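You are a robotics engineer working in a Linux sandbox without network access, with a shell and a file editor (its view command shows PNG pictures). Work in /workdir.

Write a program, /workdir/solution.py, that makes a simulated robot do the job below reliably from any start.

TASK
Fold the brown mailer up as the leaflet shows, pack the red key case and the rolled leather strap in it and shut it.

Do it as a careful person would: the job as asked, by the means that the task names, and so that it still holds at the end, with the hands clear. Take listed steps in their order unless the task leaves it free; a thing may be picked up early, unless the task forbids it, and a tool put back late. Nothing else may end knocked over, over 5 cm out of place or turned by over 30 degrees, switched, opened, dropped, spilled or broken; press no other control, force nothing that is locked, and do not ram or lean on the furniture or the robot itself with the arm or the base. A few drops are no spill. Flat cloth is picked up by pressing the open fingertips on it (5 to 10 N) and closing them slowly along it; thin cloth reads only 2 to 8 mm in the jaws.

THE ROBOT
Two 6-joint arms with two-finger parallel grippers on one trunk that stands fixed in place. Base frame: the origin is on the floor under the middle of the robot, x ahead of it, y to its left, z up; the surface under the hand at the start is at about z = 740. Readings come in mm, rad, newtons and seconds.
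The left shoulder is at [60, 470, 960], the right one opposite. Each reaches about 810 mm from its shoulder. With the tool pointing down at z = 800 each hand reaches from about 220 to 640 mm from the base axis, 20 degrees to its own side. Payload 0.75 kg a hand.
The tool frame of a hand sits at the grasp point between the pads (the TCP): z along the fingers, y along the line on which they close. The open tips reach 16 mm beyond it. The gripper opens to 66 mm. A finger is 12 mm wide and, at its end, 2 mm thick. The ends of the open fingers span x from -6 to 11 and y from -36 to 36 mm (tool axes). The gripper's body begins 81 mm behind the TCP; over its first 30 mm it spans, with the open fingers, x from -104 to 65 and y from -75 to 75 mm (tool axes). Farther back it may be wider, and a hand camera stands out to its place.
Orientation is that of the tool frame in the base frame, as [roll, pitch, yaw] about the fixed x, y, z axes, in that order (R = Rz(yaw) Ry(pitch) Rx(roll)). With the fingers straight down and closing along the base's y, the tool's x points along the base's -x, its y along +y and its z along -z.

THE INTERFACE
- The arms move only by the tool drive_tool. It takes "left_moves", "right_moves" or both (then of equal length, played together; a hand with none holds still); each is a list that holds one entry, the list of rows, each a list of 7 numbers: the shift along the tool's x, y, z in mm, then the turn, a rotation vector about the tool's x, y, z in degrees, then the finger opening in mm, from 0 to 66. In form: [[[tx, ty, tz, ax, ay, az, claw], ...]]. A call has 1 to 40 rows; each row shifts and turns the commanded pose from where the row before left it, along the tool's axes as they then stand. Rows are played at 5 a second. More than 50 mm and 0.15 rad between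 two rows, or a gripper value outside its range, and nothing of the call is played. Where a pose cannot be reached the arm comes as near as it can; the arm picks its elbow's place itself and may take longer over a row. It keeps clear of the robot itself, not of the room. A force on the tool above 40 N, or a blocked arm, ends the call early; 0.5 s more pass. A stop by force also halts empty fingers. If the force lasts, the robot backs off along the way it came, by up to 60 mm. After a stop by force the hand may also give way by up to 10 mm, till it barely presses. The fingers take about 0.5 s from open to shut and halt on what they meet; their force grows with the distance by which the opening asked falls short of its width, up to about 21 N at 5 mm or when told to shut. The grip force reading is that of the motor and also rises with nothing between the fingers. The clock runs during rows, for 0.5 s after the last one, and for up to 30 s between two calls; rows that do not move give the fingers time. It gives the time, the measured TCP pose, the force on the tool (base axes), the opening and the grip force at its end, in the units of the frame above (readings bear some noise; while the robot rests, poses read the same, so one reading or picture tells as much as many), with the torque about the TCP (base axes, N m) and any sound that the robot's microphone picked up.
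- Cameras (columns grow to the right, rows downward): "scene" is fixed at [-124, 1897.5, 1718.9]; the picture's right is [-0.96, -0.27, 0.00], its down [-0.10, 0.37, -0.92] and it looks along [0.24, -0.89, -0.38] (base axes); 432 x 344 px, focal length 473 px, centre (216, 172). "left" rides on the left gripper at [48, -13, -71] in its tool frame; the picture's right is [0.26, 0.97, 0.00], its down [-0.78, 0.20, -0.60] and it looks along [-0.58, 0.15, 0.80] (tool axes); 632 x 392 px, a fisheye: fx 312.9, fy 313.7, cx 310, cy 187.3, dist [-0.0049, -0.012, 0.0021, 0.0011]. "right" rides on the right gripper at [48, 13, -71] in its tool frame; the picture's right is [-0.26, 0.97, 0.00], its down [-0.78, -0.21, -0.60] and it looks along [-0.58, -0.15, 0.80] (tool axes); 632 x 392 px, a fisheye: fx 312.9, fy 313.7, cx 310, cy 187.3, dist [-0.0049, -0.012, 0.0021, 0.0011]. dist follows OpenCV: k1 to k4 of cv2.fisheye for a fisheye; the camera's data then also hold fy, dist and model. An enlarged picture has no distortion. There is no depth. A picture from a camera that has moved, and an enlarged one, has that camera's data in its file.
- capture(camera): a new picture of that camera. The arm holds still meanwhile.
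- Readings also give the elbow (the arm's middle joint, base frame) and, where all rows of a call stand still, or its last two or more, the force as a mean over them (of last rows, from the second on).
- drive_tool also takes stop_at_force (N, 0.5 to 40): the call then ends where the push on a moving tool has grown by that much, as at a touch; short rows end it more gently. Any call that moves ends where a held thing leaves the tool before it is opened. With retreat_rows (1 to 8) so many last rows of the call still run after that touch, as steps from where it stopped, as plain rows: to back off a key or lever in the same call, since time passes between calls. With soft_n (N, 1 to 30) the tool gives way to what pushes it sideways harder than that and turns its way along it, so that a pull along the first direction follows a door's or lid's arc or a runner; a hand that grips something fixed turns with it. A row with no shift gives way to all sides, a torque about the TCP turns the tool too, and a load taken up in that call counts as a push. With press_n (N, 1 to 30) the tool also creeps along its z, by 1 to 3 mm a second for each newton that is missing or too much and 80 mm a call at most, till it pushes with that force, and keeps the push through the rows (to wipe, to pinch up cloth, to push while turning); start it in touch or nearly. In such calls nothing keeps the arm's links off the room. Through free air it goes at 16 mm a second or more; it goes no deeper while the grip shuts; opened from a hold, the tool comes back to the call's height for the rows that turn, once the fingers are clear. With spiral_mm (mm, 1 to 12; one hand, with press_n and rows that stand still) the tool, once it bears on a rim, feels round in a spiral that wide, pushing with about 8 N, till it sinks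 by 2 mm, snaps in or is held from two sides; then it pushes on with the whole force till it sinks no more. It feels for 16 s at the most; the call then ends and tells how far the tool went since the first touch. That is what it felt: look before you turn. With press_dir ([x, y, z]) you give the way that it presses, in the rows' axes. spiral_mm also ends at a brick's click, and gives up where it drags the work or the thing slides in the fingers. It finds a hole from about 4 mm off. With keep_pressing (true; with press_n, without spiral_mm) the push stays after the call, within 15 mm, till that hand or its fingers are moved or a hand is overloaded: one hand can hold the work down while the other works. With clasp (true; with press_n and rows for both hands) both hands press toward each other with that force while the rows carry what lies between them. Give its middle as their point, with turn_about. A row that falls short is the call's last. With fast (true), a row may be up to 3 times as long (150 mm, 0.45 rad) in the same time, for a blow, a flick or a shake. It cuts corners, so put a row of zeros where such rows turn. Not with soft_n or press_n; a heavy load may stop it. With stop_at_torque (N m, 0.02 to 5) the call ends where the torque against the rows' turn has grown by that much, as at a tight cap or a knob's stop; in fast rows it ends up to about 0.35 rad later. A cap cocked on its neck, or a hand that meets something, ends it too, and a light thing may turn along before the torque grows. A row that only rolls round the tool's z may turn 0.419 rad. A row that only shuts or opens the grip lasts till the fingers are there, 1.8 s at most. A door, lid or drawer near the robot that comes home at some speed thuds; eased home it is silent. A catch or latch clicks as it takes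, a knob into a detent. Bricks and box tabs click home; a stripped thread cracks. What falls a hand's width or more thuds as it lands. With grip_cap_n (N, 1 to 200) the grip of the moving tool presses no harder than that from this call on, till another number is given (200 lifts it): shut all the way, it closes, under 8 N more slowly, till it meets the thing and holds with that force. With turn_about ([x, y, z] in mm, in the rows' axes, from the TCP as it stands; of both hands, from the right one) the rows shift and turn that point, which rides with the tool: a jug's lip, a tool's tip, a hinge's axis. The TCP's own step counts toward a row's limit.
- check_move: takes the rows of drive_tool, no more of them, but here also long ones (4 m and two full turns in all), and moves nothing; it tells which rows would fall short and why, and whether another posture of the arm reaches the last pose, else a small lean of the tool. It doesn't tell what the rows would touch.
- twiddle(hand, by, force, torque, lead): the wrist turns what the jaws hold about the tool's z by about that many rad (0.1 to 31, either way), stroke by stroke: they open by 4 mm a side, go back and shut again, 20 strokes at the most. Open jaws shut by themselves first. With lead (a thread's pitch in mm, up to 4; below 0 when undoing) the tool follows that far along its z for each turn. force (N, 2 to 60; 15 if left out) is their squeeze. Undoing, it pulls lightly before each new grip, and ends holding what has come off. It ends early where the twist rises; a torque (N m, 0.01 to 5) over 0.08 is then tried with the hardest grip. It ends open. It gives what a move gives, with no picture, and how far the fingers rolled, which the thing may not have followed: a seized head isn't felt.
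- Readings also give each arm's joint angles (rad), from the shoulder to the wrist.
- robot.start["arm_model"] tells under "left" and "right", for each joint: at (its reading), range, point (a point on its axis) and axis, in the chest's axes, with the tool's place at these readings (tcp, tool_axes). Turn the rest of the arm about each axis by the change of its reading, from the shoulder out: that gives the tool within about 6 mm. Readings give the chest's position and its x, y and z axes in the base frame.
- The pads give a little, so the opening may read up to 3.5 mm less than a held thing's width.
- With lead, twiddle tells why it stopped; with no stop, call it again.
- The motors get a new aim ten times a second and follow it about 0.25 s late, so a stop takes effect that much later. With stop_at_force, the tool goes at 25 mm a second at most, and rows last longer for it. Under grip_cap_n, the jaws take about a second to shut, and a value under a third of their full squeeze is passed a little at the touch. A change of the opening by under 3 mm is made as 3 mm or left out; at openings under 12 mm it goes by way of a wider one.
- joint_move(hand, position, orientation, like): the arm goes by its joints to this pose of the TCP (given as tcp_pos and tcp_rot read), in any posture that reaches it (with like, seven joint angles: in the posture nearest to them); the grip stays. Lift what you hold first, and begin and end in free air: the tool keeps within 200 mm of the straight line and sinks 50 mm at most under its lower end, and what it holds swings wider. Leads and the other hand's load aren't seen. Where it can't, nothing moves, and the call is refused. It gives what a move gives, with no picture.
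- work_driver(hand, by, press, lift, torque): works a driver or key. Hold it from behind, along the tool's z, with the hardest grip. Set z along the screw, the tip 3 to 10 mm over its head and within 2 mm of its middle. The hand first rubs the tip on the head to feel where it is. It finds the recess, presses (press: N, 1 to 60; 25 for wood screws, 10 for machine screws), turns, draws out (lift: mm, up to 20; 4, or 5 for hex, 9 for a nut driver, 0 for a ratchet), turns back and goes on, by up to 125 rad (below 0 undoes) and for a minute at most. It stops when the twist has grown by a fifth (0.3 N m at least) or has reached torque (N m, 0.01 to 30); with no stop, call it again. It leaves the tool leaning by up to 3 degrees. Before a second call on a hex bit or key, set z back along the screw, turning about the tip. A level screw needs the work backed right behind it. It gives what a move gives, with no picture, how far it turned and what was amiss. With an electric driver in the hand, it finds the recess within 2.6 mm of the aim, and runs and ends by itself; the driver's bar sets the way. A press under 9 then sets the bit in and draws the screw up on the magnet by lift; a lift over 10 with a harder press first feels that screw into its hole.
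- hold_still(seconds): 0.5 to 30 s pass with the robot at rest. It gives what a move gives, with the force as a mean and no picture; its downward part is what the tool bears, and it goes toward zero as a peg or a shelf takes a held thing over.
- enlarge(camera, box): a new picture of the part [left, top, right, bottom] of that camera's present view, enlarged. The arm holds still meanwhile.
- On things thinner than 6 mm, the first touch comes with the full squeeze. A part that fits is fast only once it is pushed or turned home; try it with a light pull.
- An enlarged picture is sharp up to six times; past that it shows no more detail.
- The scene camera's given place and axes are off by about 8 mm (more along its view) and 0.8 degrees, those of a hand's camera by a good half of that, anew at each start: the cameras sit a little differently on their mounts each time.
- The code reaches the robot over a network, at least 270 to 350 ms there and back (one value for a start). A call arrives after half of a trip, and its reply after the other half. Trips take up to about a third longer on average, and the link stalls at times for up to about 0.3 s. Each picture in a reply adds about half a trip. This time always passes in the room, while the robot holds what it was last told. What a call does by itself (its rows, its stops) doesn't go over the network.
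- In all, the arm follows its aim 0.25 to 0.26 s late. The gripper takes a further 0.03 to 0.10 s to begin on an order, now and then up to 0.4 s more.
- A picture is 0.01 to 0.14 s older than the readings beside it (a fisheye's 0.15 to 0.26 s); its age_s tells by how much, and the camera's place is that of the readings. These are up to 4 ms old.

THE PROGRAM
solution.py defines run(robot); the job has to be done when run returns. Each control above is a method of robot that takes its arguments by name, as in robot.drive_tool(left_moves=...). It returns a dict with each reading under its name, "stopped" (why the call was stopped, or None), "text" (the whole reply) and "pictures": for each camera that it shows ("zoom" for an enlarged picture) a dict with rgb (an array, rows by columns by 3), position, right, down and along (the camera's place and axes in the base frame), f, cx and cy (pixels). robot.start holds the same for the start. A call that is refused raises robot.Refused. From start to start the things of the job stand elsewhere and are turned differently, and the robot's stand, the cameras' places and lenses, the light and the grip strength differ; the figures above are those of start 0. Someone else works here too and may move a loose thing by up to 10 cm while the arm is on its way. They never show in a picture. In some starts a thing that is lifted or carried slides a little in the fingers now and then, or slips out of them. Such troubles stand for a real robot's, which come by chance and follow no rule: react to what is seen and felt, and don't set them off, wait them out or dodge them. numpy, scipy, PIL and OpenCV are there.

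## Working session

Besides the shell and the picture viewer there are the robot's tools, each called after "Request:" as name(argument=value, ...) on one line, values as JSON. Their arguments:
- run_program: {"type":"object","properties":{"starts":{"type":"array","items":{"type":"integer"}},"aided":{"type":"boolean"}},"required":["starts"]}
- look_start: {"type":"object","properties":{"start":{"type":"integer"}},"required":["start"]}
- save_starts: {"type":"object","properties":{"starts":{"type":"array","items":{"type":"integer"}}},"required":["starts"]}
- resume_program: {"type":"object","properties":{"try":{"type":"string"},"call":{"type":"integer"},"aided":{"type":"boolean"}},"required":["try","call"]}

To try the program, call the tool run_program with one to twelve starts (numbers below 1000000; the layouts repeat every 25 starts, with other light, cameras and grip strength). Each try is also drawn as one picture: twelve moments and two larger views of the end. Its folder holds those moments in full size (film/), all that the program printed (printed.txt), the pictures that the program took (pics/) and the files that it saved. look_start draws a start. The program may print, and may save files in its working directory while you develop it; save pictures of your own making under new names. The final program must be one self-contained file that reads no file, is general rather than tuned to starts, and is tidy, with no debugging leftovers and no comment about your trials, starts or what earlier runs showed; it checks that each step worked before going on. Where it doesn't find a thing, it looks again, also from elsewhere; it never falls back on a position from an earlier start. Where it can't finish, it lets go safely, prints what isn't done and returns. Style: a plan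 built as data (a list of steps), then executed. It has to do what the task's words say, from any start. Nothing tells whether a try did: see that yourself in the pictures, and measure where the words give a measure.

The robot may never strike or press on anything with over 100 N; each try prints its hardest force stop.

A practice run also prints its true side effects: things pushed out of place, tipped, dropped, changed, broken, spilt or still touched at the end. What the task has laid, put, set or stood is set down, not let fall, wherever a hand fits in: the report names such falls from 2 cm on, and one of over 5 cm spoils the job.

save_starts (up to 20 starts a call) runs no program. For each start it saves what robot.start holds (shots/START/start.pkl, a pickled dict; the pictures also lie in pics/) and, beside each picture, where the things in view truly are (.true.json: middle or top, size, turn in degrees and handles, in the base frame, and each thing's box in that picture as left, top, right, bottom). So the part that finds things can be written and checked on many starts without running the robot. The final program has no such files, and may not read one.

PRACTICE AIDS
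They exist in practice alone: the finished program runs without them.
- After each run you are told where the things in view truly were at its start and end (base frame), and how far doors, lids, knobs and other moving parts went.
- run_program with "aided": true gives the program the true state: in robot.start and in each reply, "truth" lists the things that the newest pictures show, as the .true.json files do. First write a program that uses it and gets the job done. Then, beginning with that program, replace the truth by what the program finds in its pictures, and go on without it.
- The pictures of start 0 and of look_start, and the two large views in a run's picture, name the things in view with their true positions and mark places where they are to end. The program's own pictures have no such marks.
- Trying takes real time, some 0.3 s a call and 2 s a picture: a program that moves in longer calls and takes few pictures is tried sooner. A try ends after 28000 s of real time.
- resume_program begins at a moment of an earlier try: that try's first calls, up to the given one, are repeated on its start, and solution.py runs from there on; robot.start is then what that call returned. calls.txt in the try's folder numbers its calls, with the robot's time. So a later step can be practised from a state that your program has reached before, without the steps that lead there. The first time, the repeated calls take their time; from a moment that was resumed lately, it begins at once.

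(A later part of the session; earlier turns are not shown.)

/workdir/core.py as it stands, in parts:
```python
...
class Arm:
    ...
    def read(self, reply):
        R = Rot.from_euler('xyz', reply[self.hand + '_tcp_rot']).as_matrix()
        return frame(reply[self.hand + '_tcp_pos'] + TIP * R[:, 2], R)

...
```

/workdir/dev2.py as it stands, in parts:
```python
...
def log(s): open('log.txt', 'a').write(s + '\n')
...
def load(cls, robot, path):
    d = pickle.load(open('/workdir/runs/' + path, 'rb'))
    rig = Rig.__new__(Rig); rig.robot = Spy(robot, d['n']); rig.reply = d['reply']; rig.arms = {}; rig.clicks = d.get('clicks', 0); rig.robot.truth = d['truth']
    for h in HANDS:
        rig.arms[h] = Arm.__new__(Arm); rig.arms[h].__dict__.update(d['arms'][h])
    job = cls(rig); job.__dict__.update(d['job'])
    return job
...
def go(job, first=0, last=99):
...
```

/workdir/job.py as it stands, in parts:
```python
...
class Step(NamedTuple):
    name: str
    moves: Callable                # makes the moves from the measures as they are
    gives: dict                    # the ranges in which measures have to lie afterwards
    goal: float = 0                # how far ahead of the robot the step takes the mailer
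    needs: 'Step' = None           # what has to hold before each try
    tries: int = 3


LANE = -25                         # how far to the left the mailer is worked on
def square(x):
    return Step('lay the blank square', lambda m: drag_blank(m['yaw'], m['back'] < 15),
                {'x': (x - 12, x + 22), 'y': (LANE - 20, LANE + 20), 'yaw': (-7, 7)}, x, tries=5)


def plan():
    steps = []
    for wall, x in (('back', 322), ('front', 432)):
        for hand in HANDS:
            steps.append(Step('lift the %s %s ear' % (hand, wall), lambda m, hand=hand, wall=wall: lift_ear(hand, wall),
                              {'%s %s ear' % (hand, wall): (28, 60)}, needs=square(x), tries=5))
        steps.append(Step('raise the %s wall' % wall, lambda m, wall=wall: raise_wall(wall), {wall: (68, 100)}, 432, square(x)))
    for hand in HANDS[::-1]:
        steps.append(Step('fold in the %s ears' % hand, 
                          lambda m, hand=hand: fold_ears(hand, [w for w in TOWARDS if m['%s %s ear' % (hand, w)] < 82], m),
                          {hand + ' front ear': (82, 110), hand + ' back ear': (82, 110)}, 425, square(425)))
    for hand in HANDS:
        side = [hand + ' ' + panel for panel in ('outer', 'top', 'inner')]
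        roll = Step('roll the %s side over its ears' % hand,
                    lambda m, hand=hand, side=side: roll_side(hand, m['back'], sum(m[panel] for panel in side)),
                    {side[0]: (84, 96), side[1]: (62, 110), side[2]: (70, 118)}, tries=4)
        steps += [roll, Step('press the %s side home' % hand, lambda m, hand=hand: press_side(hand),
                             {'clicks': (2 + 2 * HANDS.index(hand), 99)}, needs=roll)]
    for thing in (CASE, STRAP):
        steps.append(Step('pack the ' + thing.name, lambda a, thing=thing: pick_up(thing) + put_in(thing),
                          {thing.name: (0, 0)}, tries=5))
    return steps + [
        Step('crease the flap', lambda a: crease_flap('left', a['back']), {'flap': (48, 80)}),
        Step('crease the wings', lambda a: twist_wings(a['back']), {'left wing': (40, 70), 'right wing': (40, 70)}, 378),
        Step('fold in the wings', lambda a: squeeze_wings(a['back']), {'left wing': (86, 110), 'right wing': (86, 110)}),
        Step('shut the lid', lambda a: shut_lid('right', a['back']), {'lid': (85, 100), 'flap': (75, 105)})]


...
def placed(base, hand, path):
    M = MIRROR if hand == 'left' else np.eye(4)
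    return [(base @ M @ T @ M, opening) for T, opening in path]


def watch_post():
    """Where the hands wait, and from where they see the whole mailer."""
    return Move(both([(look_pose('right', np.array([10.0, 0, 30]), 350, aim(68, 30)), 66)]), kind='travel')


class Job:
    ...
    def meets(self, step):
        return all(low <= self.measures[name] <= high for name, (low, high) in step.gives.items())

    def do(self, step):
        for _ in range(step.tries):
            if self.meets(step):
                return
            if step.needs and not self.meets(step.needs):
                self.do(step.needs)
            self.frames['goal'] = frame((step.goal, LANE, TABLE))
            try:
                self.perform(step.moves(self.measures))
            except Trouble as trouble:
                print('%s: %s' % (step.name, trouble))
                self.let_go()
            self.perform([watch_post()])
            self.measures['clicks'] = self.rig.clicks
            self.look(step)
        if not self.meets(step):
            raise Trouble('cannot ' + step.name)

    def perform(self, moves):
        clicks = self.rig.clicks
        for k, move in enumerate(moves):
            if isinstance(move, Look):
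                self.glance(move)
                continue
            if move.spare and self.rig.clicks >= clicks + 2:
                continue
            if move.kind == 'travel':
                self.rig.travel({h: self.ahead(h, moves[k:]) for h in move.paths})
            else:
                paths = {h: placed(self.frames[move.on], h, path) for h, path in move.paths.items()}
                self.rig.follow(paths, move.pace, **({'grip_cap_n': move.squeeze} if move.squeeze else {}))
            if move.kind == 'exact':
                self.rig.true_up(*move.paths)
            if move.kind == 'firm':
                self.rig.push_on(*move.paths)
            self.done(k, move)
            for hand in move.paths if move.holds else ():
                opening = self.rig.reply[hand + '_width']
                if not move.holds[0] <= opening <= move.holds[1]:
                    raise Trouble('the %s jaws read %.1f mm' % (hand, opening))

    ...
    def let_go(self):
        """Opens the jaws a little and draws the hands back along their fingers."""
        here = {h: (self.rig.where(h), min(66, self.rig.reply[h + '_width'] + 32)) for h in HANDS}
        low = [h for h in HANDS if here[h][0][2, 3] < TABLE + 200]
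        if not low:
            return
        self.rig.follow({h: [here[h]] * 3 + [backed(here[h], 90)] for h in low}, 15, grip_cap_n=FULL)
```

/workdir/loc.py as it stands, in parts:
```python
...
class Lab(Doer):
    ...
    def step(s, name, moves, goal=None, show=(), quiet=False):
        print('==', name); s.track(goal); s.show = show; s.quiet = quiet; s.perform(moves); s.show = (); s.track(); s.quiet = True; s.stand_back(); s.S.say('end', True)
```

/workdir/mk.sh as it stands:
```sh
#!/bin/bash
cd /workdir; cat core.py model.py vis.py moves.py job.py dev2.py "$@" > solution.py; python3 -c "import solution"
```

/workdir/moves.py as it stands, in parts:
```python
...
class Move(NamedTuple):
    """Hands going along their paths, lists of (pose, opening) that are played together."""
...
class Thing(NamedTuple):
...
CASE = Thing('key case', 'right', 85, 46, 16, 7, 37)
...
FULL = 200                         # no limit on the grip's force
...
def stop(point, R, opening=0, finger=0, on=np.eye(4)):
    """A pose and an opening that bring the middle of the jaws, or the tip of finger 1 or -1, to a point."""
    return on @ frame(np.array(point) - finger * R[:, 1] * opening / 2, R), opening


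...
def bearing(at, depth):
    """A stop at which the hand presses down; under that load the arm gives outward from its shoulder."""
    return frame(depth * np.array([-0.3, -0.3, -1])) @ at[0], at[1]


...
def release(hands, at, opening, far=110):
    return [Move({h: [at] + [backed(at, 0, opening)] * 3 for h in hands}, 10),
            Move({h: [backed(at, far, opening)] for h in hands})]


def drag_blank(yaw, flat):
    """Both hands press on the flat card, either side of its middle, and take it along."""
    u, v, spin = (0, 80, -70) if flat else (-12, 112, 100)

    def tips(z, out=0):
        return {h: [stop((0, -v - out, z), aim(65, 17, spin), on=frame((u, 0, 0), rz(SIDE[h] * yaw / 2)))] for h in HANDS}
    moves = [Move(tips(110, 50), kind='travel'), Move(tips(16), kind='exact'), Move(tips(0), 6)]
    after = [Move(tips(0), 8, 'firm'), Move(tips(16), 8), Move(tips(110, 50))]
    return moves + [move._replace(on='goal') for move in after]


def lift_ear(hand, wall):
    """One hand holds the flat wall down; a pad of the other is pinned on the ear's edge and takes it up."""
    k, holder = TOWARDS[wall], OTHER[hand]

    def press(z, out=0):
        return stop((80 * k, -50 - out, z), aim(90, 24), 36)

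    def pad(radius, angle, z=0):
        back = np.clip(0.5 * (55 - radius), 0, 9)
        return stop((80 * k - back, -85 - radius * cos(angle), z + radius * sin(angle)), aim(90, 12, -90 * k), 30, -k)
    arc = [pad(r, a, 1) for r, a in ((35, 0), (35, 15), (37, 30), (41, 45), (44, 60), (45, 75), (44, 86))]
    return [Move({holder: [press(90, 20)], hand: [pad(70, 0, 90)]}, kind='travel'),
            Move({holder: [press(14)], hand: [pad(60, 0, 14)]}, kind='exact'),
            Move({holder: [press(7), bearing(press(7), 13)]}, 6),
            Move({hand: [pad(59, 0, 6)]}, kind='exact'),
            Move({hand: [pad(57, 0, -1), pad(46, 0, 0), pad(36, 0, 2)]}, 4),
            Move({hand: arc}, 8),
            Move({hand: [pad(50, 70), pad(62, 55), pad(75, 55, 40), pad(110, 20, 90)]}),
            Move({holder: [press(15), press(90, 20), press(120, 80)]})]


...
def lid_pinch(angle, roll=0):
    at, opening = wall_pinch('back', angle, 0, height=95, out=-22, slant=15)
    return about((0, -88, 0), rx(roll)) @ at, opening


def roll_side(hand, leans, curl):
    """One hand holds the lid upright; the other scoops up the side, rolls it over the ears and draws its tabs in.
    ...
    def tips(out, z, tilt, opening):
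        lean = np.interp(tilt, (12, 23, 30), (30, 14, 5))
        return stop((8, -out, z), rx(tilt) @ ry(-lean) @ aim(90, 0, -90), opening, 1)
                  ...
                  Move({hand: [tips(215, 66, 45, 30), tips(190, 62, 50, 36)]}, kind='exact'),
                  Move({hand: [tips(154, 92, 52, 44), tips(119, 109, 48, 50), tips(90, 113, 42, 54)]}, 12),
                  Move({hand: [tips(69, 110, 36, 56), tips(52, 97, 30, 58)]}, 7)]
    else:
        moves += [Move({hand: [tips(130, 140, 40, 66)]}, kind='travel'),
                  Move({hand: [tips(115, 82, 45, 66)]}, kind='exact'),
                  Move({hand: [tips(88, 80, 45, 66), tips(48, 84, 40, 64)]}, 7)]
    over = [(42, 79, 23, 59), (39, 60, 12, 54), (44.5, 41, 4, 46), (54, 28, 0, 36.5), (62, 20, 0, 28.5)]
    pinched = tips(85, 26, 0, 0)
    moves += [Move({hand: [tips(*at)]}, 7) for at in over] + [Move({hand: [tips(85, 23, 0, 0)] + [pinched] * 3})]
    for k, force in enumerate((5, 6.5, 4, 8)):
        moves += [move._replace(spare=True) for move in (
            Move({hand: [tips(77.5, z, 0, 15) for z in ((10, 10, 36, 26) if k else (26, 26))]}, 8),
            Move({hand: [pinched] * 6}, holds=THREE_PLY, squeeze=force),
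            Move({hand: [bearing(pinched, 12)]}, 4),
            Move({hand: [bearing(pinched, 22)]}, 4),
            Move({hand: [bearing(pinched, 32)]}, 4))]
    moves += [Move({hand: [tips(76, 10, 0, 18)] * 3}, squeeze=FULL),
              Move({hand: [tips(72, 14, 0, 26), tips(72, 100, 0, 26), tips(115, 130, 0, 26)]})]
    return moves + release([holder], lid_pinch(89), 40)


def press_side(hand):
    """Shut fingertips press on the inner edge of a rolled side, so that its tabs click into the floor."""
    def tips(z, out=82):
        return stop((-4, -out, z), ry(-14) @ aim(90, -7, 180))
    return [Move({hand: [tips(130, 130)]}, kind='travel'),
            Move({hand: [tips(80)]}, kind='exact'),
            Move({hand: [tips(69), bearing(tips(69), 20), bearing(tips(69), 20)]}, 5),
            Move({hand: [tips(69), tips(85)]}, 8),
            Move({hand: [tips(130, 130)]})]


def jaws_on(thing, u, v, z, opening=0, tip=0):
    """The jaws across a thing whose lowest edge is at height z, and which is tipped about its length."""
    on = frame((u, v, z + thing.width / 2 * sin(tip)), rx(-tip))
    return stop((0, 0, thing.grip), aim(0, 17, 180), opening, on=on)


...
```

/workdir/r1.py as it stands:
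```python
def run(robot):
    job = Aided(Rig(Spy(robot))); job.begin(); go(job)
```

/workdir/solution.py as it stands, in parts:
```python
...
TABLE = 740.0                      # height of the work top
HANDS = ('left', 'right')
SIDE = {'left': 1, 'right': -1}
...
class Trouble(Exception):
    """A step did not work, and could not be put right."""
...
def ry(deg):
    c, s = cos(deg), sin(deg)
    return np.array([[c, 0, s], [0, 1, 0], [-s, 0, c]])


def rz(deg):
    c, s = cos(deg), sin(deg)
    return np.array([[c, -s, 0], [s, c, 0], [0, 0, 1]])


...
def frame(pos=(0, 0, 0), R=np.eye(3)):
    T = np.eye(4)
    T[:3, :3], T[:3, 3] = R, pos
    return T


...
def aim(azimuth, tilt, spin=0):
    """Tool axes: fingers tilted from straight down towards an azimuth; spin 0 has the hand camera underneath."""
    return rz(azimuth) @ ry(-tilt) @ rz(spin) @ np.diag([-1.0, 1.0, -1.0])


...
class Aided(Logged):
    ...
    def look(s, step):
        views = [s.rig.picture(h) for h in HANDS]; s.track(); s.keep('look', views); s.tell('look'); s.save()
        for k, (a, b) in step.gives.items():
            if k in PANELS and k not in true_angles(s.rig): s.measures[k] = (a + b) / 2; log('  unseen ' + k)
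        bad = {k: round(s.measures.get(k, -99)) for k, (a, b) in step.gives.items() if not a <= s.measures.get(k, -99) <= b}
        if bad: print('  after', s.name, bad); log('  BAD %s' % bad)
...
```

View /workdir/runs/058_start3/film.png

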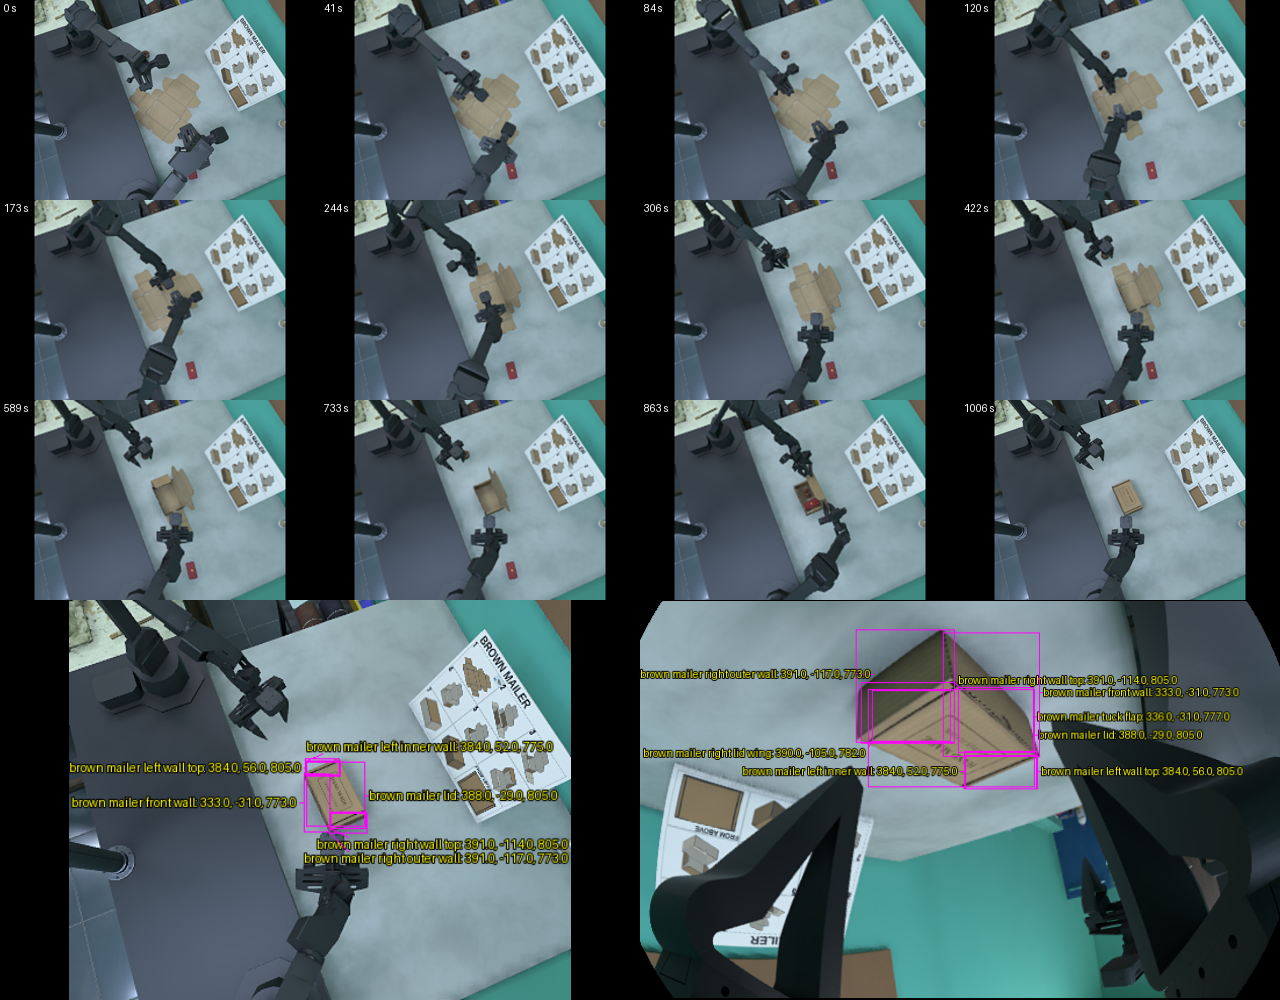

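```bash
cd /workdir && python3 - <<'E'
s = open('moves.py').read()
s = s.replace("enumerate((5, 6.5, 4, 8))", "enumerate((9, 7, 11, 5.5))")
s = s.replace("""            Move({hand: [bearing(pinched, 12)]}, 4),
            Move({hand: [bearing(pinched, 22)]}, 4),
            Move({hand: [bearing(pinched, 32)]}, 4))]""", """            *[Move({hand: [bearing(pinched, depth)]}, 4) for depth in (20, 30, 38, 46)],
            Move({hand: [bearing(pinched, 18)]}, 8))]""")
s = s.replace("bearing(tips(69), 20), bearing(tips(69), 20)", "bearing(tips(69), 38), bearing(tips(69), 38)")
open('moves.py', 'w').write(s)
E
cat > r2.py <<'E'
def run(robot):
    import glob
    t = robot.start['t']
    for f in sorted(glob.glob('/workdir/runs/%s_start*/st_*.pkl' % RUN)):
        d = pickle.load(open(f, 'rb'))
        if abs(d['reply']['t'] - t) < 0.3 and np.allclose(d['reply']['left_tcp_pos'], robot.start['left_tcp_pos'], atol=1): break
    else: raise SystemExit('no state')
    job = load(Aided, robot, f[14:]); go(job, FIRST, LAST)
E
echo "RUN='058'; FIRST=8; LAST=11" > cfg.py; ./mk.sh cfg.py r2.py; grep -E '^==|TEXT|LET' runs/058_start3/log.txt | head -3 >/dev/null; sed -n '/^== 12/,$p' runs/058_start3/log.txt | cut -c1-200 | grep -E 'box|case|trap|=' | head -70
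```

```text
== 12 pack the key case (call 332)
[342 749s] s12 6p  case(357 -439 37)y80t0 |r e(0 0 -1) F(-1 0 -7) w44.9
[343 754s] s12 7t  case(377 -203 99)y-178t0 |r e(1 0 0) F(-5 -5 2) w44.9
[345 758s] s12 9e  case(400 -67 91)y-178t11 |r e(1 1 0) F(-6 -11 1) w44.9
[348 762s] s12 10e  case(399 -67 29)y-178t12 |r e(0 0 1) F(8 12 -5) w44.9
[349 764s] s12 11p  case(398 -69 16)y-178t12 |r e(-1 -2 0) F(-3 -5 4) w44.9
[350 766s] s12 12p  case(398 -70 11)y-177t0 |r e(-2 -1 0) F(-4 -5 3) w52.0
== 13 pack the leather strap (call 354)
[363 791s] s13 6p  strap(371 282 42)y-90t0 |l e(-2 0 -2) F(1 0 -7) w53.8
[364 794s] s13 7t  strap(362 136 100)y-88t0 |l e(-4 -2 -3) F(-4 8 1) w53.8
[369 801s] s13 9e  strap(397 -2 95)y-88t12 |l e(0 1 -1) F(-6 13 0) w53.8
[372 806s] s13 10e  strap(397 -2 32)y-88t12 |l e(0 0 -1) F(9 -21 -5) w53.8
[373 808s] s13 11p  strap(397 -2 21)y-88t12 |l e(-1 0 0) F(-4 6 3) w53.8
[374 811s] s13 12p  strap(398 -2 14)y-87t0 |l e(0 -1 2) F(2 -4 -1) w59.8
== 14 crease the flap (call 378)
[385 834s] s14 3p box(396 -31 0)y2t0 back=90 case(400 -70 11)y-177t0 |r e(1 1 -1) F(-7 -2 5) w1.8
[386 836s] s14 4p box(397 -31 0)y2t0  |r e(1 1 -1) F(-7 -2 4) w1.8
[395 852s] s14 8p box(397 -31 1)y3t0  |l e(1 -1 1) F(-4 3 3) w1.8
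[396 858s] s14 9p box(398 -30 0)y2t0 flap=116 Lwing=-12 lid=2 strap(400 -1 14)y-86t0 |l e(-2 -1 1) F(-6 3 3) w1.8
[397 861s] s14 10p box(397 -29 1)y2t0 flap=61 Lwing=-1 case(400 -68 11)y-176t0 |l e(0 0 1) F(0 0 -1) w1.8
[399 865s] s14 12p lid=0 |l e(1 2 1) F(7 -4 -6) w23.9
[400 867s] s14 13p box(398 -29 0)y2t0  |r e(-1 1 -2) F(-7 -2 3) w39.8
== 15 crease the wings (call 406)
[415 900s] s15 3p box(400 -29 1)y2t0  case(402 -68 11)y-177t0 strap(402 0 14)y-87t0 |l e(2 -1 -1) F(-3 3 2) w1.8 |r e(1 -1 1) F(-3 -1 3) w1.8
[416 903s] s15 4p box(378 -29 1)y1t0 Lwing=43 Rwing=45 case(379 -68 11)y-178t0 strap(380 0 14)y-88t0 |l e(1 0 -1) F(2 -2 -5) w1.8 |r e(-1 0 1) F(5 4 -6) w1.8
[417 908s] s15 5p box(377 -30 1)y1t0 Lwing=112 case(379 -70 11)y-177t0 |l e(-1 0 0) F(-4 11 3) w1.8
[418 911s] s15 6p box(378 -29 1)y0t0 Lwing=54 case(379 -68 11)y-178t0 |l e(0 0 -2) F(5 -8 -7) w1.8
[419 915s] s15 7p box(378 -28 1)y0t0 Rwing=113 |r e(-3 3 -1) F(-4 -7 3) w1.8
[420 919s] s15 8p box(379 -29 1)y2t0 Rwing=57 case(381 -68 11)y-177t0 |r e(0 0 -1) F(3 7 -8) w1.8
[421 921s] s15 9p box(378 -29 0)y1t0  |l e(0 1 -1) F(2 -3 -4) w23.9 |r e(0 -2 -2) F(3 5 -6) w23.9
== 16 fold in the wings (call 429)
[434 946s] s16 2p box(395 -28 4)y1t4 back=93 Lwing=152 lid=-3 Rwing=144 case(398 -68 14)y-178t4 strap(399 1 18)y-88t4 |l e(12 7 6) F(8 0 -8) w12.7 |r e(11 -8 7) F(-2 -5 -3) w13.1
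[435 948s] s16 3p box(395 -27 5)y0t4 flap=60 Lwing=172 Rwing=172 case(397 -66 15)y-178t4 |l e(11 6 8) F(-7 7 4) w5.3 |r e(8 -7 9) F(-7 -7 4) w4.4
[436 951s] s16 4p box(385 -26 0)y1t0 back=90 Lwing=94 lid=1 Rwing=92 case(389 -66 11)y-177t0 strap(389 3 14)y-88t0 |l e(4 0 9) F(8 -5 -8) w34.5 |r e(2 1 8) F(8 4 -8) w35.0
== 17 shut the lid (call 440)
[445 972s] s17 2p box(384 -27 0)y1t0  case(387 -66 11)y-177t0 strap(387 2 14)y-87t0 |l e(4 1 3) F(-7 6 4) w0.0
[446 975s] s17 3p box(382 -27 0)y1t0 back=91 flap=84 lid=22 |r e(4 -2 6) F(8 9 2) w47.8
[447 978s] s17 4p box(388 -24 0)y1t0 flap=102 lid=40 case(390 -65 11)y-177t0 strap(391 5 14)y-88t0 |r e(-2 2 8) F(4 9 2) w48.1
[448 979s] s17 5p box(389 -24 0)y1t0 flap=107 lid=47 |r e(-5 3 4) F(-1 1 6) w48.1
[449 982s] s17 6p box(390 -24 0)y1t0 flap=105 lid=58 |r e(-4 3 8) F(-3 -3 9) w47.4
[451 986s] s17 7p box(390 -25 0)y2t0 lid=63 case(392 -66 11)y-176t0 |r e(0 7 11) F(-4 -7 5) w46.0
[452 990s] s17 8p box(388 -27 1)y2t0 flap=96 lid=82 case(391 -69 11)y-176t0 strap(391 2 14)y-87t0 |r e(-1 3 7) F(-2 -3 3) w62.1
[453 992s] s17 9p box(387 -29 0)y2t0 flap=94 lid=85 case(390 -71 11)y-176t0 |r e(-2 2 4) F(1 0 -6) w61.9
[455 995s] s17 11p flap=91 lid=88 |r e(0 1 6) F(2 0 4) w0.0
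```

Request:
resume_program(try="058_start16", call=242, aided=true)

```text
start 16: the program crashed; ended at 514 s after 0 calls; force stops 0; side effects: none; picture: runs/059_start16/film.png
truly, at the start (base frame, mm): brown mailer middle [367.0, -99.0, 741.0], turned -127.0 degrees; red key case middle [331.0, -417.0, 748.0], turned 5.0 degrees; brown mailer inside top [370.0, -101.0, 743.0], turned -127.0 degrees; rolled leather strap middle [370.0, 283.0, 751.0], turned -90.0 degrees; brown mailer left front ear middle [364.0, 38.0, 741.0], turned to -0.0 degrees (shut 90.0, open 0.0); brown mailer front wall middle [299.0, -48.0, 741.0], turned to 0.0 degrees (shut 90.0, open 0.0); brown mailer left outer wall middle [439.0, -3.0, 741.0], turned to -0.0 degrees (shut 90.0, open 0.0); brown mailer left wall top middle [460.0, 25.0, 741.0], turned to 0.0 degrees (shut 90.0, open 0.0); brown mailer left inner wall middle [480.0, 53.0, 741.0], turned to 0.0 degrees (shut 90.0, open 0.0); brown mailer left back ear middle [500.0, -62.0, 741.0], turned to 0.0 degrees (shut 90.0, open 0.0); brown mailer back wall middle [436.0, -150.0, 741.0], turned to -0.0 degrees (shut 90.0, open 0.0); brown mailer right front ear middle [235.0, -136.0, 741.0], turned to -0.0 degrees (shut 90.0, open 0.0); brown mailer right back ear middle [370.0, -236.0, 741.0], turned to 0.0 degrees (shut 90.0, open 0.0); brown mailer right outer wall middle [296.0, -195.0, 741.0], turned to -0.0 degrees (shut 90.0, open 0.0); brown mailer right wall top middle [275.0, -223.0, 741.0], turned to 0.0 degrees (shut 90.0, open 0.0); brown mailer right inner wall middle [254.0, -251.0, 741.0], turned to 0.0 degrees (shut 90.0, open 0.0)
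truly, at the end (base frame, mm): brown mailer middle [427.0, -26.0, 741.0], turned -91.0 degrees; red key case middle [331.0, -417.0, 748.0], turned 5.0 degrees; brown mailer inside top [431.0, -26.0, 743.0], turned -91.0 degrees; rolled leather strap middle [370.0, 283.0, 751.0], turned -90.0 degrees; brown mailer left front ear middle [392.0, 57.0, 775.0], turned to 93.7 degrees (shut 90.0, open 0.0); brown mailer right front ear middle [390.0, -110.0, 775.0], turned to 92.7 degrees (shut 90.0, open 0.0); brown mailer left inner wall middle [428.0, 163.0, 742.0], turned to -0.0 degrees (shut 90.0, open 0.0); brown mailer right lid wing middle [515.0, -127.0, 851.0], turned to 1.2 degrees (shut 90.0, open 0.0); brown mailer right inner wall middle [425.0, -216.0, 742.0], turned to -0.0 degrees (shut 90.0, open 0.0); brown mailer left lid wing middle [517.0, 73.0, 851.0], turned to 1.4 degrees (shut 90.0, open 0.0); brown mailer left wall top middle [428.0, 128.0, 742.0], turned to -0.0 degrees (shut 90.0, open 0.0); brown mailer right wall top middle [425.0, -181.0, 742.0], turned to -0.0 degrees (shut 90.0, open 0.0); brown mailer left outer wall middle [428.0, 94.0, 742.0], turned to 0.1 degrees (shut 90.0, open 0.0); brown mailer right outer wall middle [425.0, -146.0, 742.0], turned to 0.2 degrees (shut 90.0, open 0.0); brown mailer left back ear middle [468.0, 57.0, 778.0], turned to 93.6 degrees (shut 90.0, open 0.0); brown mailer right back ear middle [467.0, -111.0, 778.0], turned to 92.8 degrees (shut 90.0, open 0.0)
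truly, parts that move: brown mailer left front ear turns from 90 (shut) to 0 (open) degrees: -0 at the start, -37.4 to 172 on the way, 93.7 at the end; brown mailer front wall turns from 90 (shut) to 0 (open) degrees: 0 at the start, 0 to 149.7 on the way, 80.2 at the end; brown mailer left outer wall turns from 90 (shut) to 0 (open) degrees: -0 at the start, -0.1 to 0.4 on the way, 0.1 at the end; brown mailer left wall top turns from 90 (shut) to 0 (open) degrees: 0 at the start, 0 to 0 on the way, -0 at the end; brown mailer left inner wall turns from 90 (shut) to 0 (open) degrees: 0 at the start, 0 to 0 on the way, -0 at the end; brown mailer left back ear turns from 90 (shut) to 0 (open) degrees: 0 at the start, -37 to 172 on the way, 93.6 at the end; brown mailer back wall turns from 90 (shut) to 0 (open) degrees: -0 at the start, -0.1 to 149.5 on the way, 71.6 at the end; brown mailer right front ear turns from 90 (shut) to 0 (open) degrees: -0 at the start, -37.2 to 172 on the way, 92.7 at the end
no state
```

```bash
cd /workdir && cat > r2.py <<'E'
def run(robot):
    job = load(Aided, robot, STATE); go(job, FIRST, LAST)
E
echo "STATE='058_start16/st_242.pkl'; FIRST=8; LAST=11" > cfg.py; ./mk.sh cfg.py r2.py; cat > lg.sh <<'E'
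#!/bin/bash
# lg.sh run pattern n
grep -E "$2" /workdir/runs/$1/log.txt | cut -c1-175 | sed -E 's/^\[([0-9]+) [0-9]+s\]/\1/' | head -${3:-60}
E
```

```text
(no output)
```

Request:
resume_program(try="058_start16", call=242, aided=true)

```text
start 16: the program ran to its end; ended at 742 s after 113 calls; force stops 0; side effects: none; picture: runs/060_start16/film.png
truly, at the start (base frame, mm): brown mailer middle [367.0, -99.0, 741.0], turned -127.0 degrees; red key case middle [331.0, -417.0, 748.0], turned 5.0 degrees; brown mailer inside top [370.0, -101.0, 743.0], turned -127.0 degrees; rolled leather strap middle [370.0, 283.0, 751.0], turned -90.0 degrees; brown mailer left front ear middle [364.0, 38.0, 741.0], turned to -0.0 degrees (shut 90.0, open 0.0); brown mailer front wall middle [299.0, -48.0, 741.0], turned to 0.0 degrees (shut 90.0, open 0.0); brown mailer left outer wall middle [439.0, -3.0, 741.0], turned to -0.0 degrees (shut 90.0, open 0.0); brown mailer left wall top middle [460.0, 25.0, 741.0], turned to 0.0 degrees (shut 90.0, open 0.0); brown mailer left inner wall middle [480.0, 53.0, 741.0], turned to 0.0 degrees (shut 90.0, open 0.0); brown mailer left back ear middle [500.0, -62.0, 741.0], turned to 0.0 degrees (shut 90.0, open 0.0); brown mailer back wall middle [436.0, -150.0, 741.0], turned to -0.0 degrees (shut 90.0, open 0.0); brown mailer right front ear middle [235.0, -136.0, 741.0], turned to -0.0 degrees (shut 90.0, open 0.0); brown mailer right back ear middle [370.0, -236.0, 741.0], turned to 0.0 degrees (shut 90.0, open 0.0); brown mailer right outer wall middle [296.0, -195.0, 741.0], turned to -0.0 degrees (shut 90.0, open 0.0); brown mailer right wall top middle [275.0, -223.0, 741.0], turned to 0.0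 degrees (shut 90.0, open 0.0); brown mailer right inner wall middle [254.0, -251.0, 741.0], turned to 0.0 degrees (shut 90.0, open 0.0)
truly, at the end (base frame, mm): brown mailer middle [431.0, -25.0, 741.0], turned -91.0 degrees; red key case middle [331.0, -417.0, 748.0], turned 5.0 degrees; brown mailer inside top [435.0, -25.0, 743.0], turned -91.0 degrees; rolled leather strap middle [370.0, 283.0, 751.0], turned -90.0 degrees; brown mailer right lid wing middle [483.0, -126.0, 857.0], turned to 1.0 degrees (shut 90.0, open 0.0); brown mailer left lid wing middle [488.0, 74.0, 857.0], turned to 1.1 degrees (shut 90.0, open 0.0); brown mailer right wall top middle [429.0, -110.0, 805.0], turned to 81.8 degrees (shut 90.0, open 0.0); brown mailer left wall top middle [433.0, 61.0, 805.0], turned to 87.0 degrees (shut 90.0, open 0.0); brown mailer right outer wall middle [429.0, -113.0, 773.0], turned to 89.6 degrees (shut 90.0, open 0.0); brown mailer left outer wall middle [433.0, 64.0, 773.0], turned to 89.6 degrees (shut 90.0, open 0.0); brown mailer right inner wall middle [429.0, -106.0, 775.0], turned to 97.5 degrees (shut 90.0, open 0.0); brown mailer left inner wall middle [433.0, 57.0, 774.0], turned to 92.4 degrees (shut 90.0, open 0.0); brown mailer tuck flap middle [486.0, -26.0, 937.0], turned to -0.1 degrees (shut 90.0, open 0.0); brown mailer lid middle [486.0, -26.0, 857.0], turned to 0.6 degrees (shut 90.0, open 0.0); brown mailer front wall middle [377.0, -23.0, 773.0], turned to 89.3 degrees (shut 90.0, open 0.0); brown mailer back wall middle [485.0, -26.0, 773.0], turned to 89.5 degrees (shut 90.0, open 0.0)
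truly, parts that move: brown mailer left front ear turns from 90 (shut) to 0 (open) degrees: -0 at the start, -0 to 95.5 on the way, 89.5 at the end; brown mailer front wall turns from 90 (shut) to 0 (open) degrees: 0 at the start, 0 to 89.3 on the way, 89.3 at the end; brown mailer left outer wall turns from 90 (shut) to 0 (open) degrees: -0 at the start, -0 to 90.5 on the way, 89.6 at the end; brown mailer left wall top turns from 90 (shut) to 0 (open) degrees: 0 at the start, 0 to 87.4 on the way, 87 at the end; brown mailer left inner wall turns from 90 (shut) to 0 (open) degrees: 0 at the start, 0 to 111.1 on the way, 92.4 at the end; brown mailer left back ear turns from 90 (shut) to 0 (open) degrees: 0 at the start, 0 to 93.7 on the way, 89.5 at the end; brown mailer back wall turns from 90 (shut) to 0 (open) degrees: -0 at the start, -0 to 91.2 on the way, 89.5 at the end; brown mailer right front ear turns from 90 (shut) to 0 (open) degrees: -0 at the start, -0 to 92.7 on the way, 89.5 at the end
all done 741
```

```bash
cd /workdir; ./lg.sh 060_start16 '^==|\{|TEXT|BAD|LET|top=' 60
```

```text
== 8 roll the left side over its ears (call 242)
259 s8 9p box(426 -26 1)y-1t0 Linner=3 Louter=7 Ltop=4 Router=1 |l e(0 0 -1) F(0 0 -7) w59.7 |r e(2 1 2) F(0 0 -5) w2.0
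260 s8 10p box(428 -27 1)y-1t0 Linner=6 Louter=80 Ltop=7 |l e(1 1 -1) F(-8 7 0) w59.7
261 s8 11p box(428 -26 1)y-1t1 Linner=1 Louter=37 Ltop=1 |l e(2 -1 0) F(8 -3 -6) w59.7
264 s8 14p box(429 -25 2)y-1t2 front=78 Linner=3 Louter=88 Ltop=4 |l e(1 0 -1) F(-7 5 3) w54.5
265 s8 15p box(430 -26 2)y-1t2 Linner=13 Louter=90 Ltop=37 |l e(4 2 2) F(-6 8 3) w58.4
266 s8 16p box(429 -26 2)y-1t2 front=80 Ltop=66 |l e(3 1 1) F(-1 3 4) w58.4
267 s8 17p LfrontE=96 Linner=28 Ltop=76 |l e(2 0 2) F(-5 8 3) w54.5
268 s8 18p box(429 -27 2)y-1t1 front=82 Linner=52 Ltop=79 |l e(1 -1 2) F(-6 9 5) w43.9
271 s8 21p box(430 -26 4)y-1t1 back=91 LbackE=90 LfrontE=90 Linner=111 Ltop=69 {90.0 69.0 180.1} |l e(-1 0 -3) F(6 -8 -7) w8.2
272 s8 22p box(429 -25 3)y-1t1 Linner=107 {89.7 67.9 174.8} |l e(-2 0 -3) F(-2 4 0) w15.5
273 s8 23p box(430 -26 3)y-1t1 Linner=111 {90.0 69.3 180.0} |l e(-1 1 -3) F(-1 4 0) w8.6
274 s8 24p box(430 -27 3)y-2t2  {90.0 70.1 180.1} |l e(6 -7 12) F(1 -3 13) w8.6
275 s8 25p Linner=109 Ltop=71 {90.0 71.4 180.2} |l e(8 -10 15) F(4 -4 12) w9.2
276 s8 26p box(429 -27 3)y-2t2  {89.9 72.4 180.2} |l e(9 -12 20) F(4 -7 17) w8.9
277 s8 27p Linner=108 {89.9 72.6 180.2} |l e(12 -15 27) F(1 -3 26) w8.6
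278 s8 28p box(427 -23 4)y-1t1  {89.9 72.3 180.1} |l e(-1 -3 1) F(-1 1 0) w8.6
279 s8 29p box(430 -26 4)y-1t2  {89.8 71.4 179.0} |l e(1 -2 0) F(0 -1 4) w14.9
280 s8 30p box(431 -27 4)y-1t2  {90.2 71.4 180.1} |l e(1 -1 -1) F(-2 3 4) w8.6
281 s8 31p box(431 -28 4)y-2t2  {90.2 72.3 180.1} |l e(9 -7 15) F(2 -4 15) w8.9
282 s8 32p Ltop=74 {90.0 73.8 180.2} |l e(11 -11 18) F(5 -6 15) w8.9
283 s8 33p box(430 -27 4)y-2t2 Linner=105 Ltop=75 {89.9 75.3 180.2} |l e(11 -13 20) F(6 -7 16) w8.6
284 s8 34p  {89.8 76.2 180.3} |l e(14 -15 27) F(4 -5 27) w8.6
285 s8 35p box(426 -24 5)y-1t2  {89.8 75.9 180.3} |l e(0 -4 1) F(0 1 0) w8.6
286 s8 36p box(431 -27 4)y-1t2  {89.8 74.7 179.2} |l e(0 -1 -3) F(-3 5 3) w14.9
287 s8 37p  {90.1 74.3 180.2} |l e(0 0 -3) F(-4 7 3) w8.6
288 s8 38p box(430 -28 4)y-2t2  {90.3 74.8 180.2} |l e(7 -7 15) F(0 -1 17) w8.6
289 s8 39p box(430 -27 4)y-1t2 Linner=103 Ltop=77 {90.0 77.2 180.3} |l e(8 -10 13) F(5 -5 12) w8.9
290 s8 40p  {90.0 77.5 180.3} |l e(10 -13 19) F(4 -5 19) w8.9
291 s8 41p front=83 {90.0 77.5 180.3} |l e(13 -15 27) F(0 -2 28) w8.6
292 s8 42p box(427 -24 5)y-1t2  {89.9 76.8 180.2} |l e(1 -4 2) F(-1 2 0) w8.9
293 s8 43p box(432 -27 4)y-1t2 Linner=104 Ltop=75 {89.8 74.8 179.2} |l e(2 -3 0) F(0 -1 3) w14.9
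294 s8 44p box(432 -28 4)y-1t2 Linner=106 {90.0 73.9 180.2} |l e(1 -1 -3) F(-4 6 3) w8.9
295 s8 45p box(431 -28 4)y-2t2  {90.0 74.2 180.2} |l e(5 -7 8) F(2 -4 8) w9.2
296 s8 46p box(430 -27 4)y-1t2  {90.0 74.3 180.2} |l e(6 -10 12) F(2 -1 13) w8.9
297 s8 47p box(430 -27 4)y-2t3  {90.0 74.4 180.3} |l e(8 -13 19) F(2 -2 20) w8.9
298 s8 48p box(430 -28 4)y-2t3  {89.9 74.4 180.2} |l e(11 -16 27) F(-1 0 31) w8.9
299 s8 49p box(429 -26 6)y-1t2  {89.9 73.9 180.2} |l e(1 -5 3) F(-3 4 -3) w8.9
300 s8 50p box(431 -26 4)y-1t2 Ltop=73 {89.8 73.1 179.1} |l e(1 -4 -1) F(-7 8 4) w17.8
== 9 press the left side home (call 306)
307 s9 0t  {89.8 72.9 179.0} |l e(0 -5 -3) F(-7 8 0) w0.0
311 s9 1e  {89.8 72.9 179.0} |l e(-1 0 -1) F(10 -11 -4) w0.0
  TEXT 312 ['heard: click, click']
312 s9 2p back=83 front=83 LfrontE=91 Linner=93 Ltop=86 {90.5 86.1 179.4} |l e(11 -13 35) F(2 -6 34) w0.0
313 s9 3p box(428 -25 1)y-1t0 back=87 front=88 LfrontE=90 Linner=92 Ltop=87 {89.5 87.4 179.4} |l e(2 -1 2) F(6 -9 -3) w0.0
314 s9 4p  {89.5 87.4 179.4} |l e(0 1 -2) F(9 -11 -1) w0.0
== 10 roll the right side over its ears (call 317)
322 s10 3p box(429 -26 1)y-1t1  {89.5 87.4 179.4} |l e(1 0 -2) F(-5 2 3) w2.0
323 s10 4f box(428 -25 1)y-1t0  {89.5 87.2 179.3} |l e(1 1 -2) F(11 -4 -6) w2.0
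327 s10 6p box(430 -23 8)y-1t5  {89.5 87.2 179.3} |l e(2 2 -2) F(2 0 3) w2.0
332 s10 9p box(429 -24 1)y-1t0 Rinner=3 Router=7 Rtop=4 {89.5 87.2 179.3} |r e(2 0 -1) F(-1 -1 -7) w60.1 |l e(2 2 -2) F(1 0 -7) w2.0
333 s10 10p box(429 -23 1)y-2t1 back=89 Rinner=6 Rtop=7 |r e(2 -1 1) F(-7 -7 1) w60.1
334 s10 11p box(430 -25 2)y-1t1 Rinner=1 Router=37 Rtop=1 |r e(2 0 -1) F(9 4 -5) w60.1
338 s10 14p box(432 -25 3)y-1t2 back=91 front=86 lid=0 Rinner=3 Router=89 Rtop=4 |r e(0 0 0) F(0 -1 -5) w53.8
339 s10 15p box(434 -23 3)y-2t3 Rinner=13 Router=90 Rtop=36 |r e(4 -3 2) F(-6 -6 4) w56.8
340 s10 16p box(434 -24 3)y-2t3 Rtop=67 |r e(3 -1 1) F(3 1 5) w59.7
341 s10 17p box(433 -25 3)y-2t3 Rinner=10 Rtop=94 |r e(1 0 1) F(-4 -7 4) w53.8
342 s10 18p box(433 -23 3)y-1t2 front=88 Rinner=28 Rtop=99 |r e(1 1 3) F(-4 -8 5) w46.2
345 s10 21p box(432 -25 4)y-1t2 back=91 front=85 lid=0 RbackE=90 RfrontE=90 Rinner=108 Rtop=72 {90.0 71.9 180.2} |r e(0 -2 -1) F(6 9 -5) w8.2
346 s10 22p box(431 -27 4)y-1t2 Rinner=102 {89.5 71.5 173.9} |r e(-1 -1 0) F(4 6 -5) w15.5
```

```bash
cd /workdir && ./lg.sh 058_start16 'q0 [24]|q0 0t|look|survey' 20; ./lg.sh 058_start3 'q0 [24]|survey' 8; nproc; free -g | head -2
```

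```text
37 survey box(367 -99 0)y-37t0  case(331 -417 8)y5t0 strap(370 283 11)y-90t0
38 q0 0t  |l e(-1 -1 0) F(-11 2 0) w0.0 |r e(-1 -1 0) F(1 1 4) w0.0
41 q0 2p box(368 -98 0)y-37t0  |l e(4 -2 4) F(-5 2 4) w0.0 |r e(0 1 4) F(-2 -8 12) w0.0
44 q0 4p box(343 -31 0)y-15t0  |l e(0 1 -1) F(1 -1 -7) w0.0 |r e(0 -1 -1) F(0 -1 -7) w0.0
46 q0 0t  |l e(0 -1 1) F(-10 -1 -1) w66.0 |r e(2 -1 0) F(-3 7 0) w66.0
48 look 
49 q0 0t  |l e(-1 0 0) F(9 -6 -2) w0.0 |r e(-1 -1 0) F(-3 -6 1) w0.0
52 q0 2p  |l e(1 -1 4) F(-6 5 8) w0.0 |r e(1 1 4) F(-3 -9 11) w0.0
55 q0 4p box(334 -29 0)y-11t0  |l e(0 1 0) F(-1 0 -6) w0.0 |r e(0 0 -1) F(-1 -1 -6) w0.0
57 q0 0t  |l e(-2 1 0) F(4 -2 -1) w65.7 |r e(1 0 0) F(3 8 0) w66.0
59 look 
60 q0 0t  |l e(-2 -1 -1) F(-7 5 1) w0.0 |r e(0 0 0) F(-4 -6 -1) w0.0
62 q0 2p  |l e(0 0 4) F(-8 8 9) w0.0 |r e(1 1 4) F(-5 -10 12) w0.0
65 q0 4p box(328 -29 1)y-8t0  |l e(-1 1 0) F(0 0 -6) w0.0 |r e(0 1 0) F(-1 -1 -7) w0.0
67 q0 0t  |l e(-1 0 1) F(7 -5 -1) w65.7 |r e(1 -1 0) F(3 6 0) w65.7
69 look 
70 q0 0t  |l e(0 0 0) F(-7 6 0) w0.0 |r e(0 1 1) F(-5 -6 1) w0.0
74 q0 2p box(328 -29 0)y-8t0  |l e(2 -1 4) F(-8 8 9) w0.0 |r e(1 -1 4) F(-2 -6 14) w0.0
77 q0 4p  |l e(0 1 0) F(0 -1 -7) w0.0 |r e(-1 -1 -1) F(-1 0 -7) w0.0
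79 q0 0t  |l e(1 0 0) F(6 -5 -1) w65.7 |r e(0 0 -1) F(2 7 0) w65.7
37 survey box(330 -109 0)y31t0  case(357 -441 8)y80t0 strap(370 283 11)y-90t0
41 q0 2p box(330 -108 0)y31t0  |l e(0 -1 5) F(2 13 10) w0.0 |r e(1 -1 3) F(-14 -4 18) w0.0
46 q0 4p box(316 -37 1)y10t0  |l e(-1 1 -1) F(0 -1 -6) w0.0 |r e(0 -2 -3) F(0 0 -7) w0.0
55 q0 2p box(316 -37 0)y10t0  |l e(1 0 5) F(-5 14 14) w0.0 |r e(-1 -2 3) F(-5 -7 14) w0.0
58 q0 4p box(325 -27 1)y6t0  |l e(1 -1 -1) F(1 -1 -6) w0.0 |r e(0 -1 0) F(0 0 -6) w0.0
2
               total        used        free      shared  buff/cache   available
Mem:               3           0           3           0           0           3
```

```bash
cd /workdir && python3 - <<'E'
s = open('moves.py').read()
a = s.index("    pinched = tips(85, 26, 0, 0)")
b = s.index("def jaws_on")
s = s[:a] + '''    pinched = tips(85, 26, 0, 0)
    moves += [Move({hand: [tips(*at)]}, 7) for at in over]
    moves += [Move({hand: [tips(85, 23, 0, 0)] + [pinched] * 3}), Move({hand: [tips(78.5, 26, 0, 13)] * 2})]
    for k, force in enumerate((9, 7.5, 10.5)):
        again = [Move({hand: [tips(77.5, z, 0, 15) for z in (8, 8, 34, 26)]}, 8, spare=True)] if k else []
        moves += again + [Move({hand: [pinched] * 6}, squeeze=force, spare=True),
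                          Move({hand: [bearing(pinched, depth) for depth in (44, 22)]}, 2.5, spare=True)]
    moves += [Move({hand: [tips(76, 8, 0, 18)] * 3}, squeeze=FULL),
              Move({hand: [tips(72, 14, 0, 26), tips(72, 100, 0, 26), tips(115, 130, 0, 26)]})]
    return moves + release([holder], lid_pinch(89), 40)


def press_side(hand):
    """Shut fingertips press on the inner edge of a rolled side, so that its tabs go right into the floor."""
    def tips(z, out=82):
        return stop((-4, -out, z), ry(-14) @ aim(90, -7, 180))
    return [Move({hand: [tips(130, 130)]}, kind='travel'),
            Move({hand: [tips(80)]}, kind='exact'),
            Move({hand: [tips(69)] + [bearing(tips(69), 34)] * 3}, 5),
            Move({hand: [tips(69), tips(85)]}, 8),
            Move({hand: [tips(130, 130)]})]


''' + s[b:]
a = s.index("def drag_blank"); b = s.index("def lift_ear")
s = s[:a] + '''def drag_blank(ahead, aside, yaw, flat):
    """Both hands press on the flat card, either side of its middle, and take it along, farther by what they slip."""
    u, v, spin = (0, 80, -70) if flat else (-12, 112, 100)

    def tips(z, out=0, more=0):
        return {h: [stop((0, -v - out, z), aim(65, 17, spin),
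                         on=frame(-0.15 * more * np.array([ahead, -SIDE[h] * aside, 0]), rz(0.35 * more * SIDE[h] * yaw))
                         @ frame((u, 0, 0), rz(SIDE[h] * yaw / 2)))] for h in HANDS}
    moves = [Move(tips(110, 50), kind='travel'), Move(tips(16), kind='exact'), Move(tips(0), 6)]
    after = [Move(tips(0, 0, 1), 8, 'firm'), Move(tips(16, 0, 1), 8), Move(tips(110, 50))]
    return moves + [move._replace(on='goal') for move in after]


''' + s[b:]
open('moves.py', 'w').write(s)
s = open('job.py').read()
s = s.replace("drag_blank(m['yaw'], m['back'] < 15)", "drag_blank(m['x'] - x, m['y'] - LANE, m['yaw'], m['back'] < 15)")
s = s.replace("""    tries: int = 3
""", """    tries: int = 3
    renews: 'Step' = None          # what is done again after a try that failed
""")
a = s.index("        roll = Step('roll"); b = s.index("    for thing in (CASE")
s = s[:a] + """        stands = {side[0]: (84, 96), side[1]: (62, 110), side[2]: (70, 118)}
        roll = Step('roll the %s side over its ears' % hand,
                    lambda m, hand=hand, side=side: roll_side(hand, m['back'], sum(m[panel] for panel in side)), stands, tries=4)
        steps += [roll, Step('press the %s side home' % hand, lambda m, hand=hand: press_side(hand),
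                             {**stands, 'clicks': (2 + 2 * HANDS.index(hand), 99)}, renews=roll)]
""" + s[b:]
a = s.index("    def do(self, step)"); b = s.index("    def perform")
s = s[:a] + """    def do(self, step):
        for attempt in range(step.tries):
            if step.needs and not self.meets(step.needs):
                self.do(step.needs)
            if step.renews and attempt:
                self.do(step.renews)
            self.frames['goal'] = frame((step.goal, LANE, TABLE))
            try:
                self.perform(step.moves(self.measures))
            except Trouble as trouble:
                print('%s: %s' % (step.name, trouble))
                self.let_go()
            self.perform([watch_post()])
            self.measures['clicks'] = self.rig.clicks
            self.look(step)
            if self.meets(step):
                return
        raise Trouble('cannot ' + step.name)

""" + s[b:]
open('job.py', 'w').write(s)
E
./mk.sh r1.py; cat k3.py; python3 - <<'E'
from solution import *
# check the overshoot's sense: the mean of the two tips' final places in the goal frame
for mv in drag_blank(40, -70, -30, True)[2:4]:
    P = {h: placed(np.eye(4), h, mv.paths[h])[0][0][:3,3] for h in HANDS}
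    d = P['left'] - P['right']; print((P['left'] + P['right']) / 2, np.degrees(np.arctan2(-d[0], d[1])))
E
```

```text
exec(open('kin.py').read())
F=lambda x,y=-25,a=0: frame((x,y,740),rz(a))
for h in HANDS: print(dry(press_side(h),F(430))[0],dry(roll_side(h,78,160),F(430))[0])
[0. 0. 0.] 14.999999999999998
[-6.  10.5  0. ] 25.5
```

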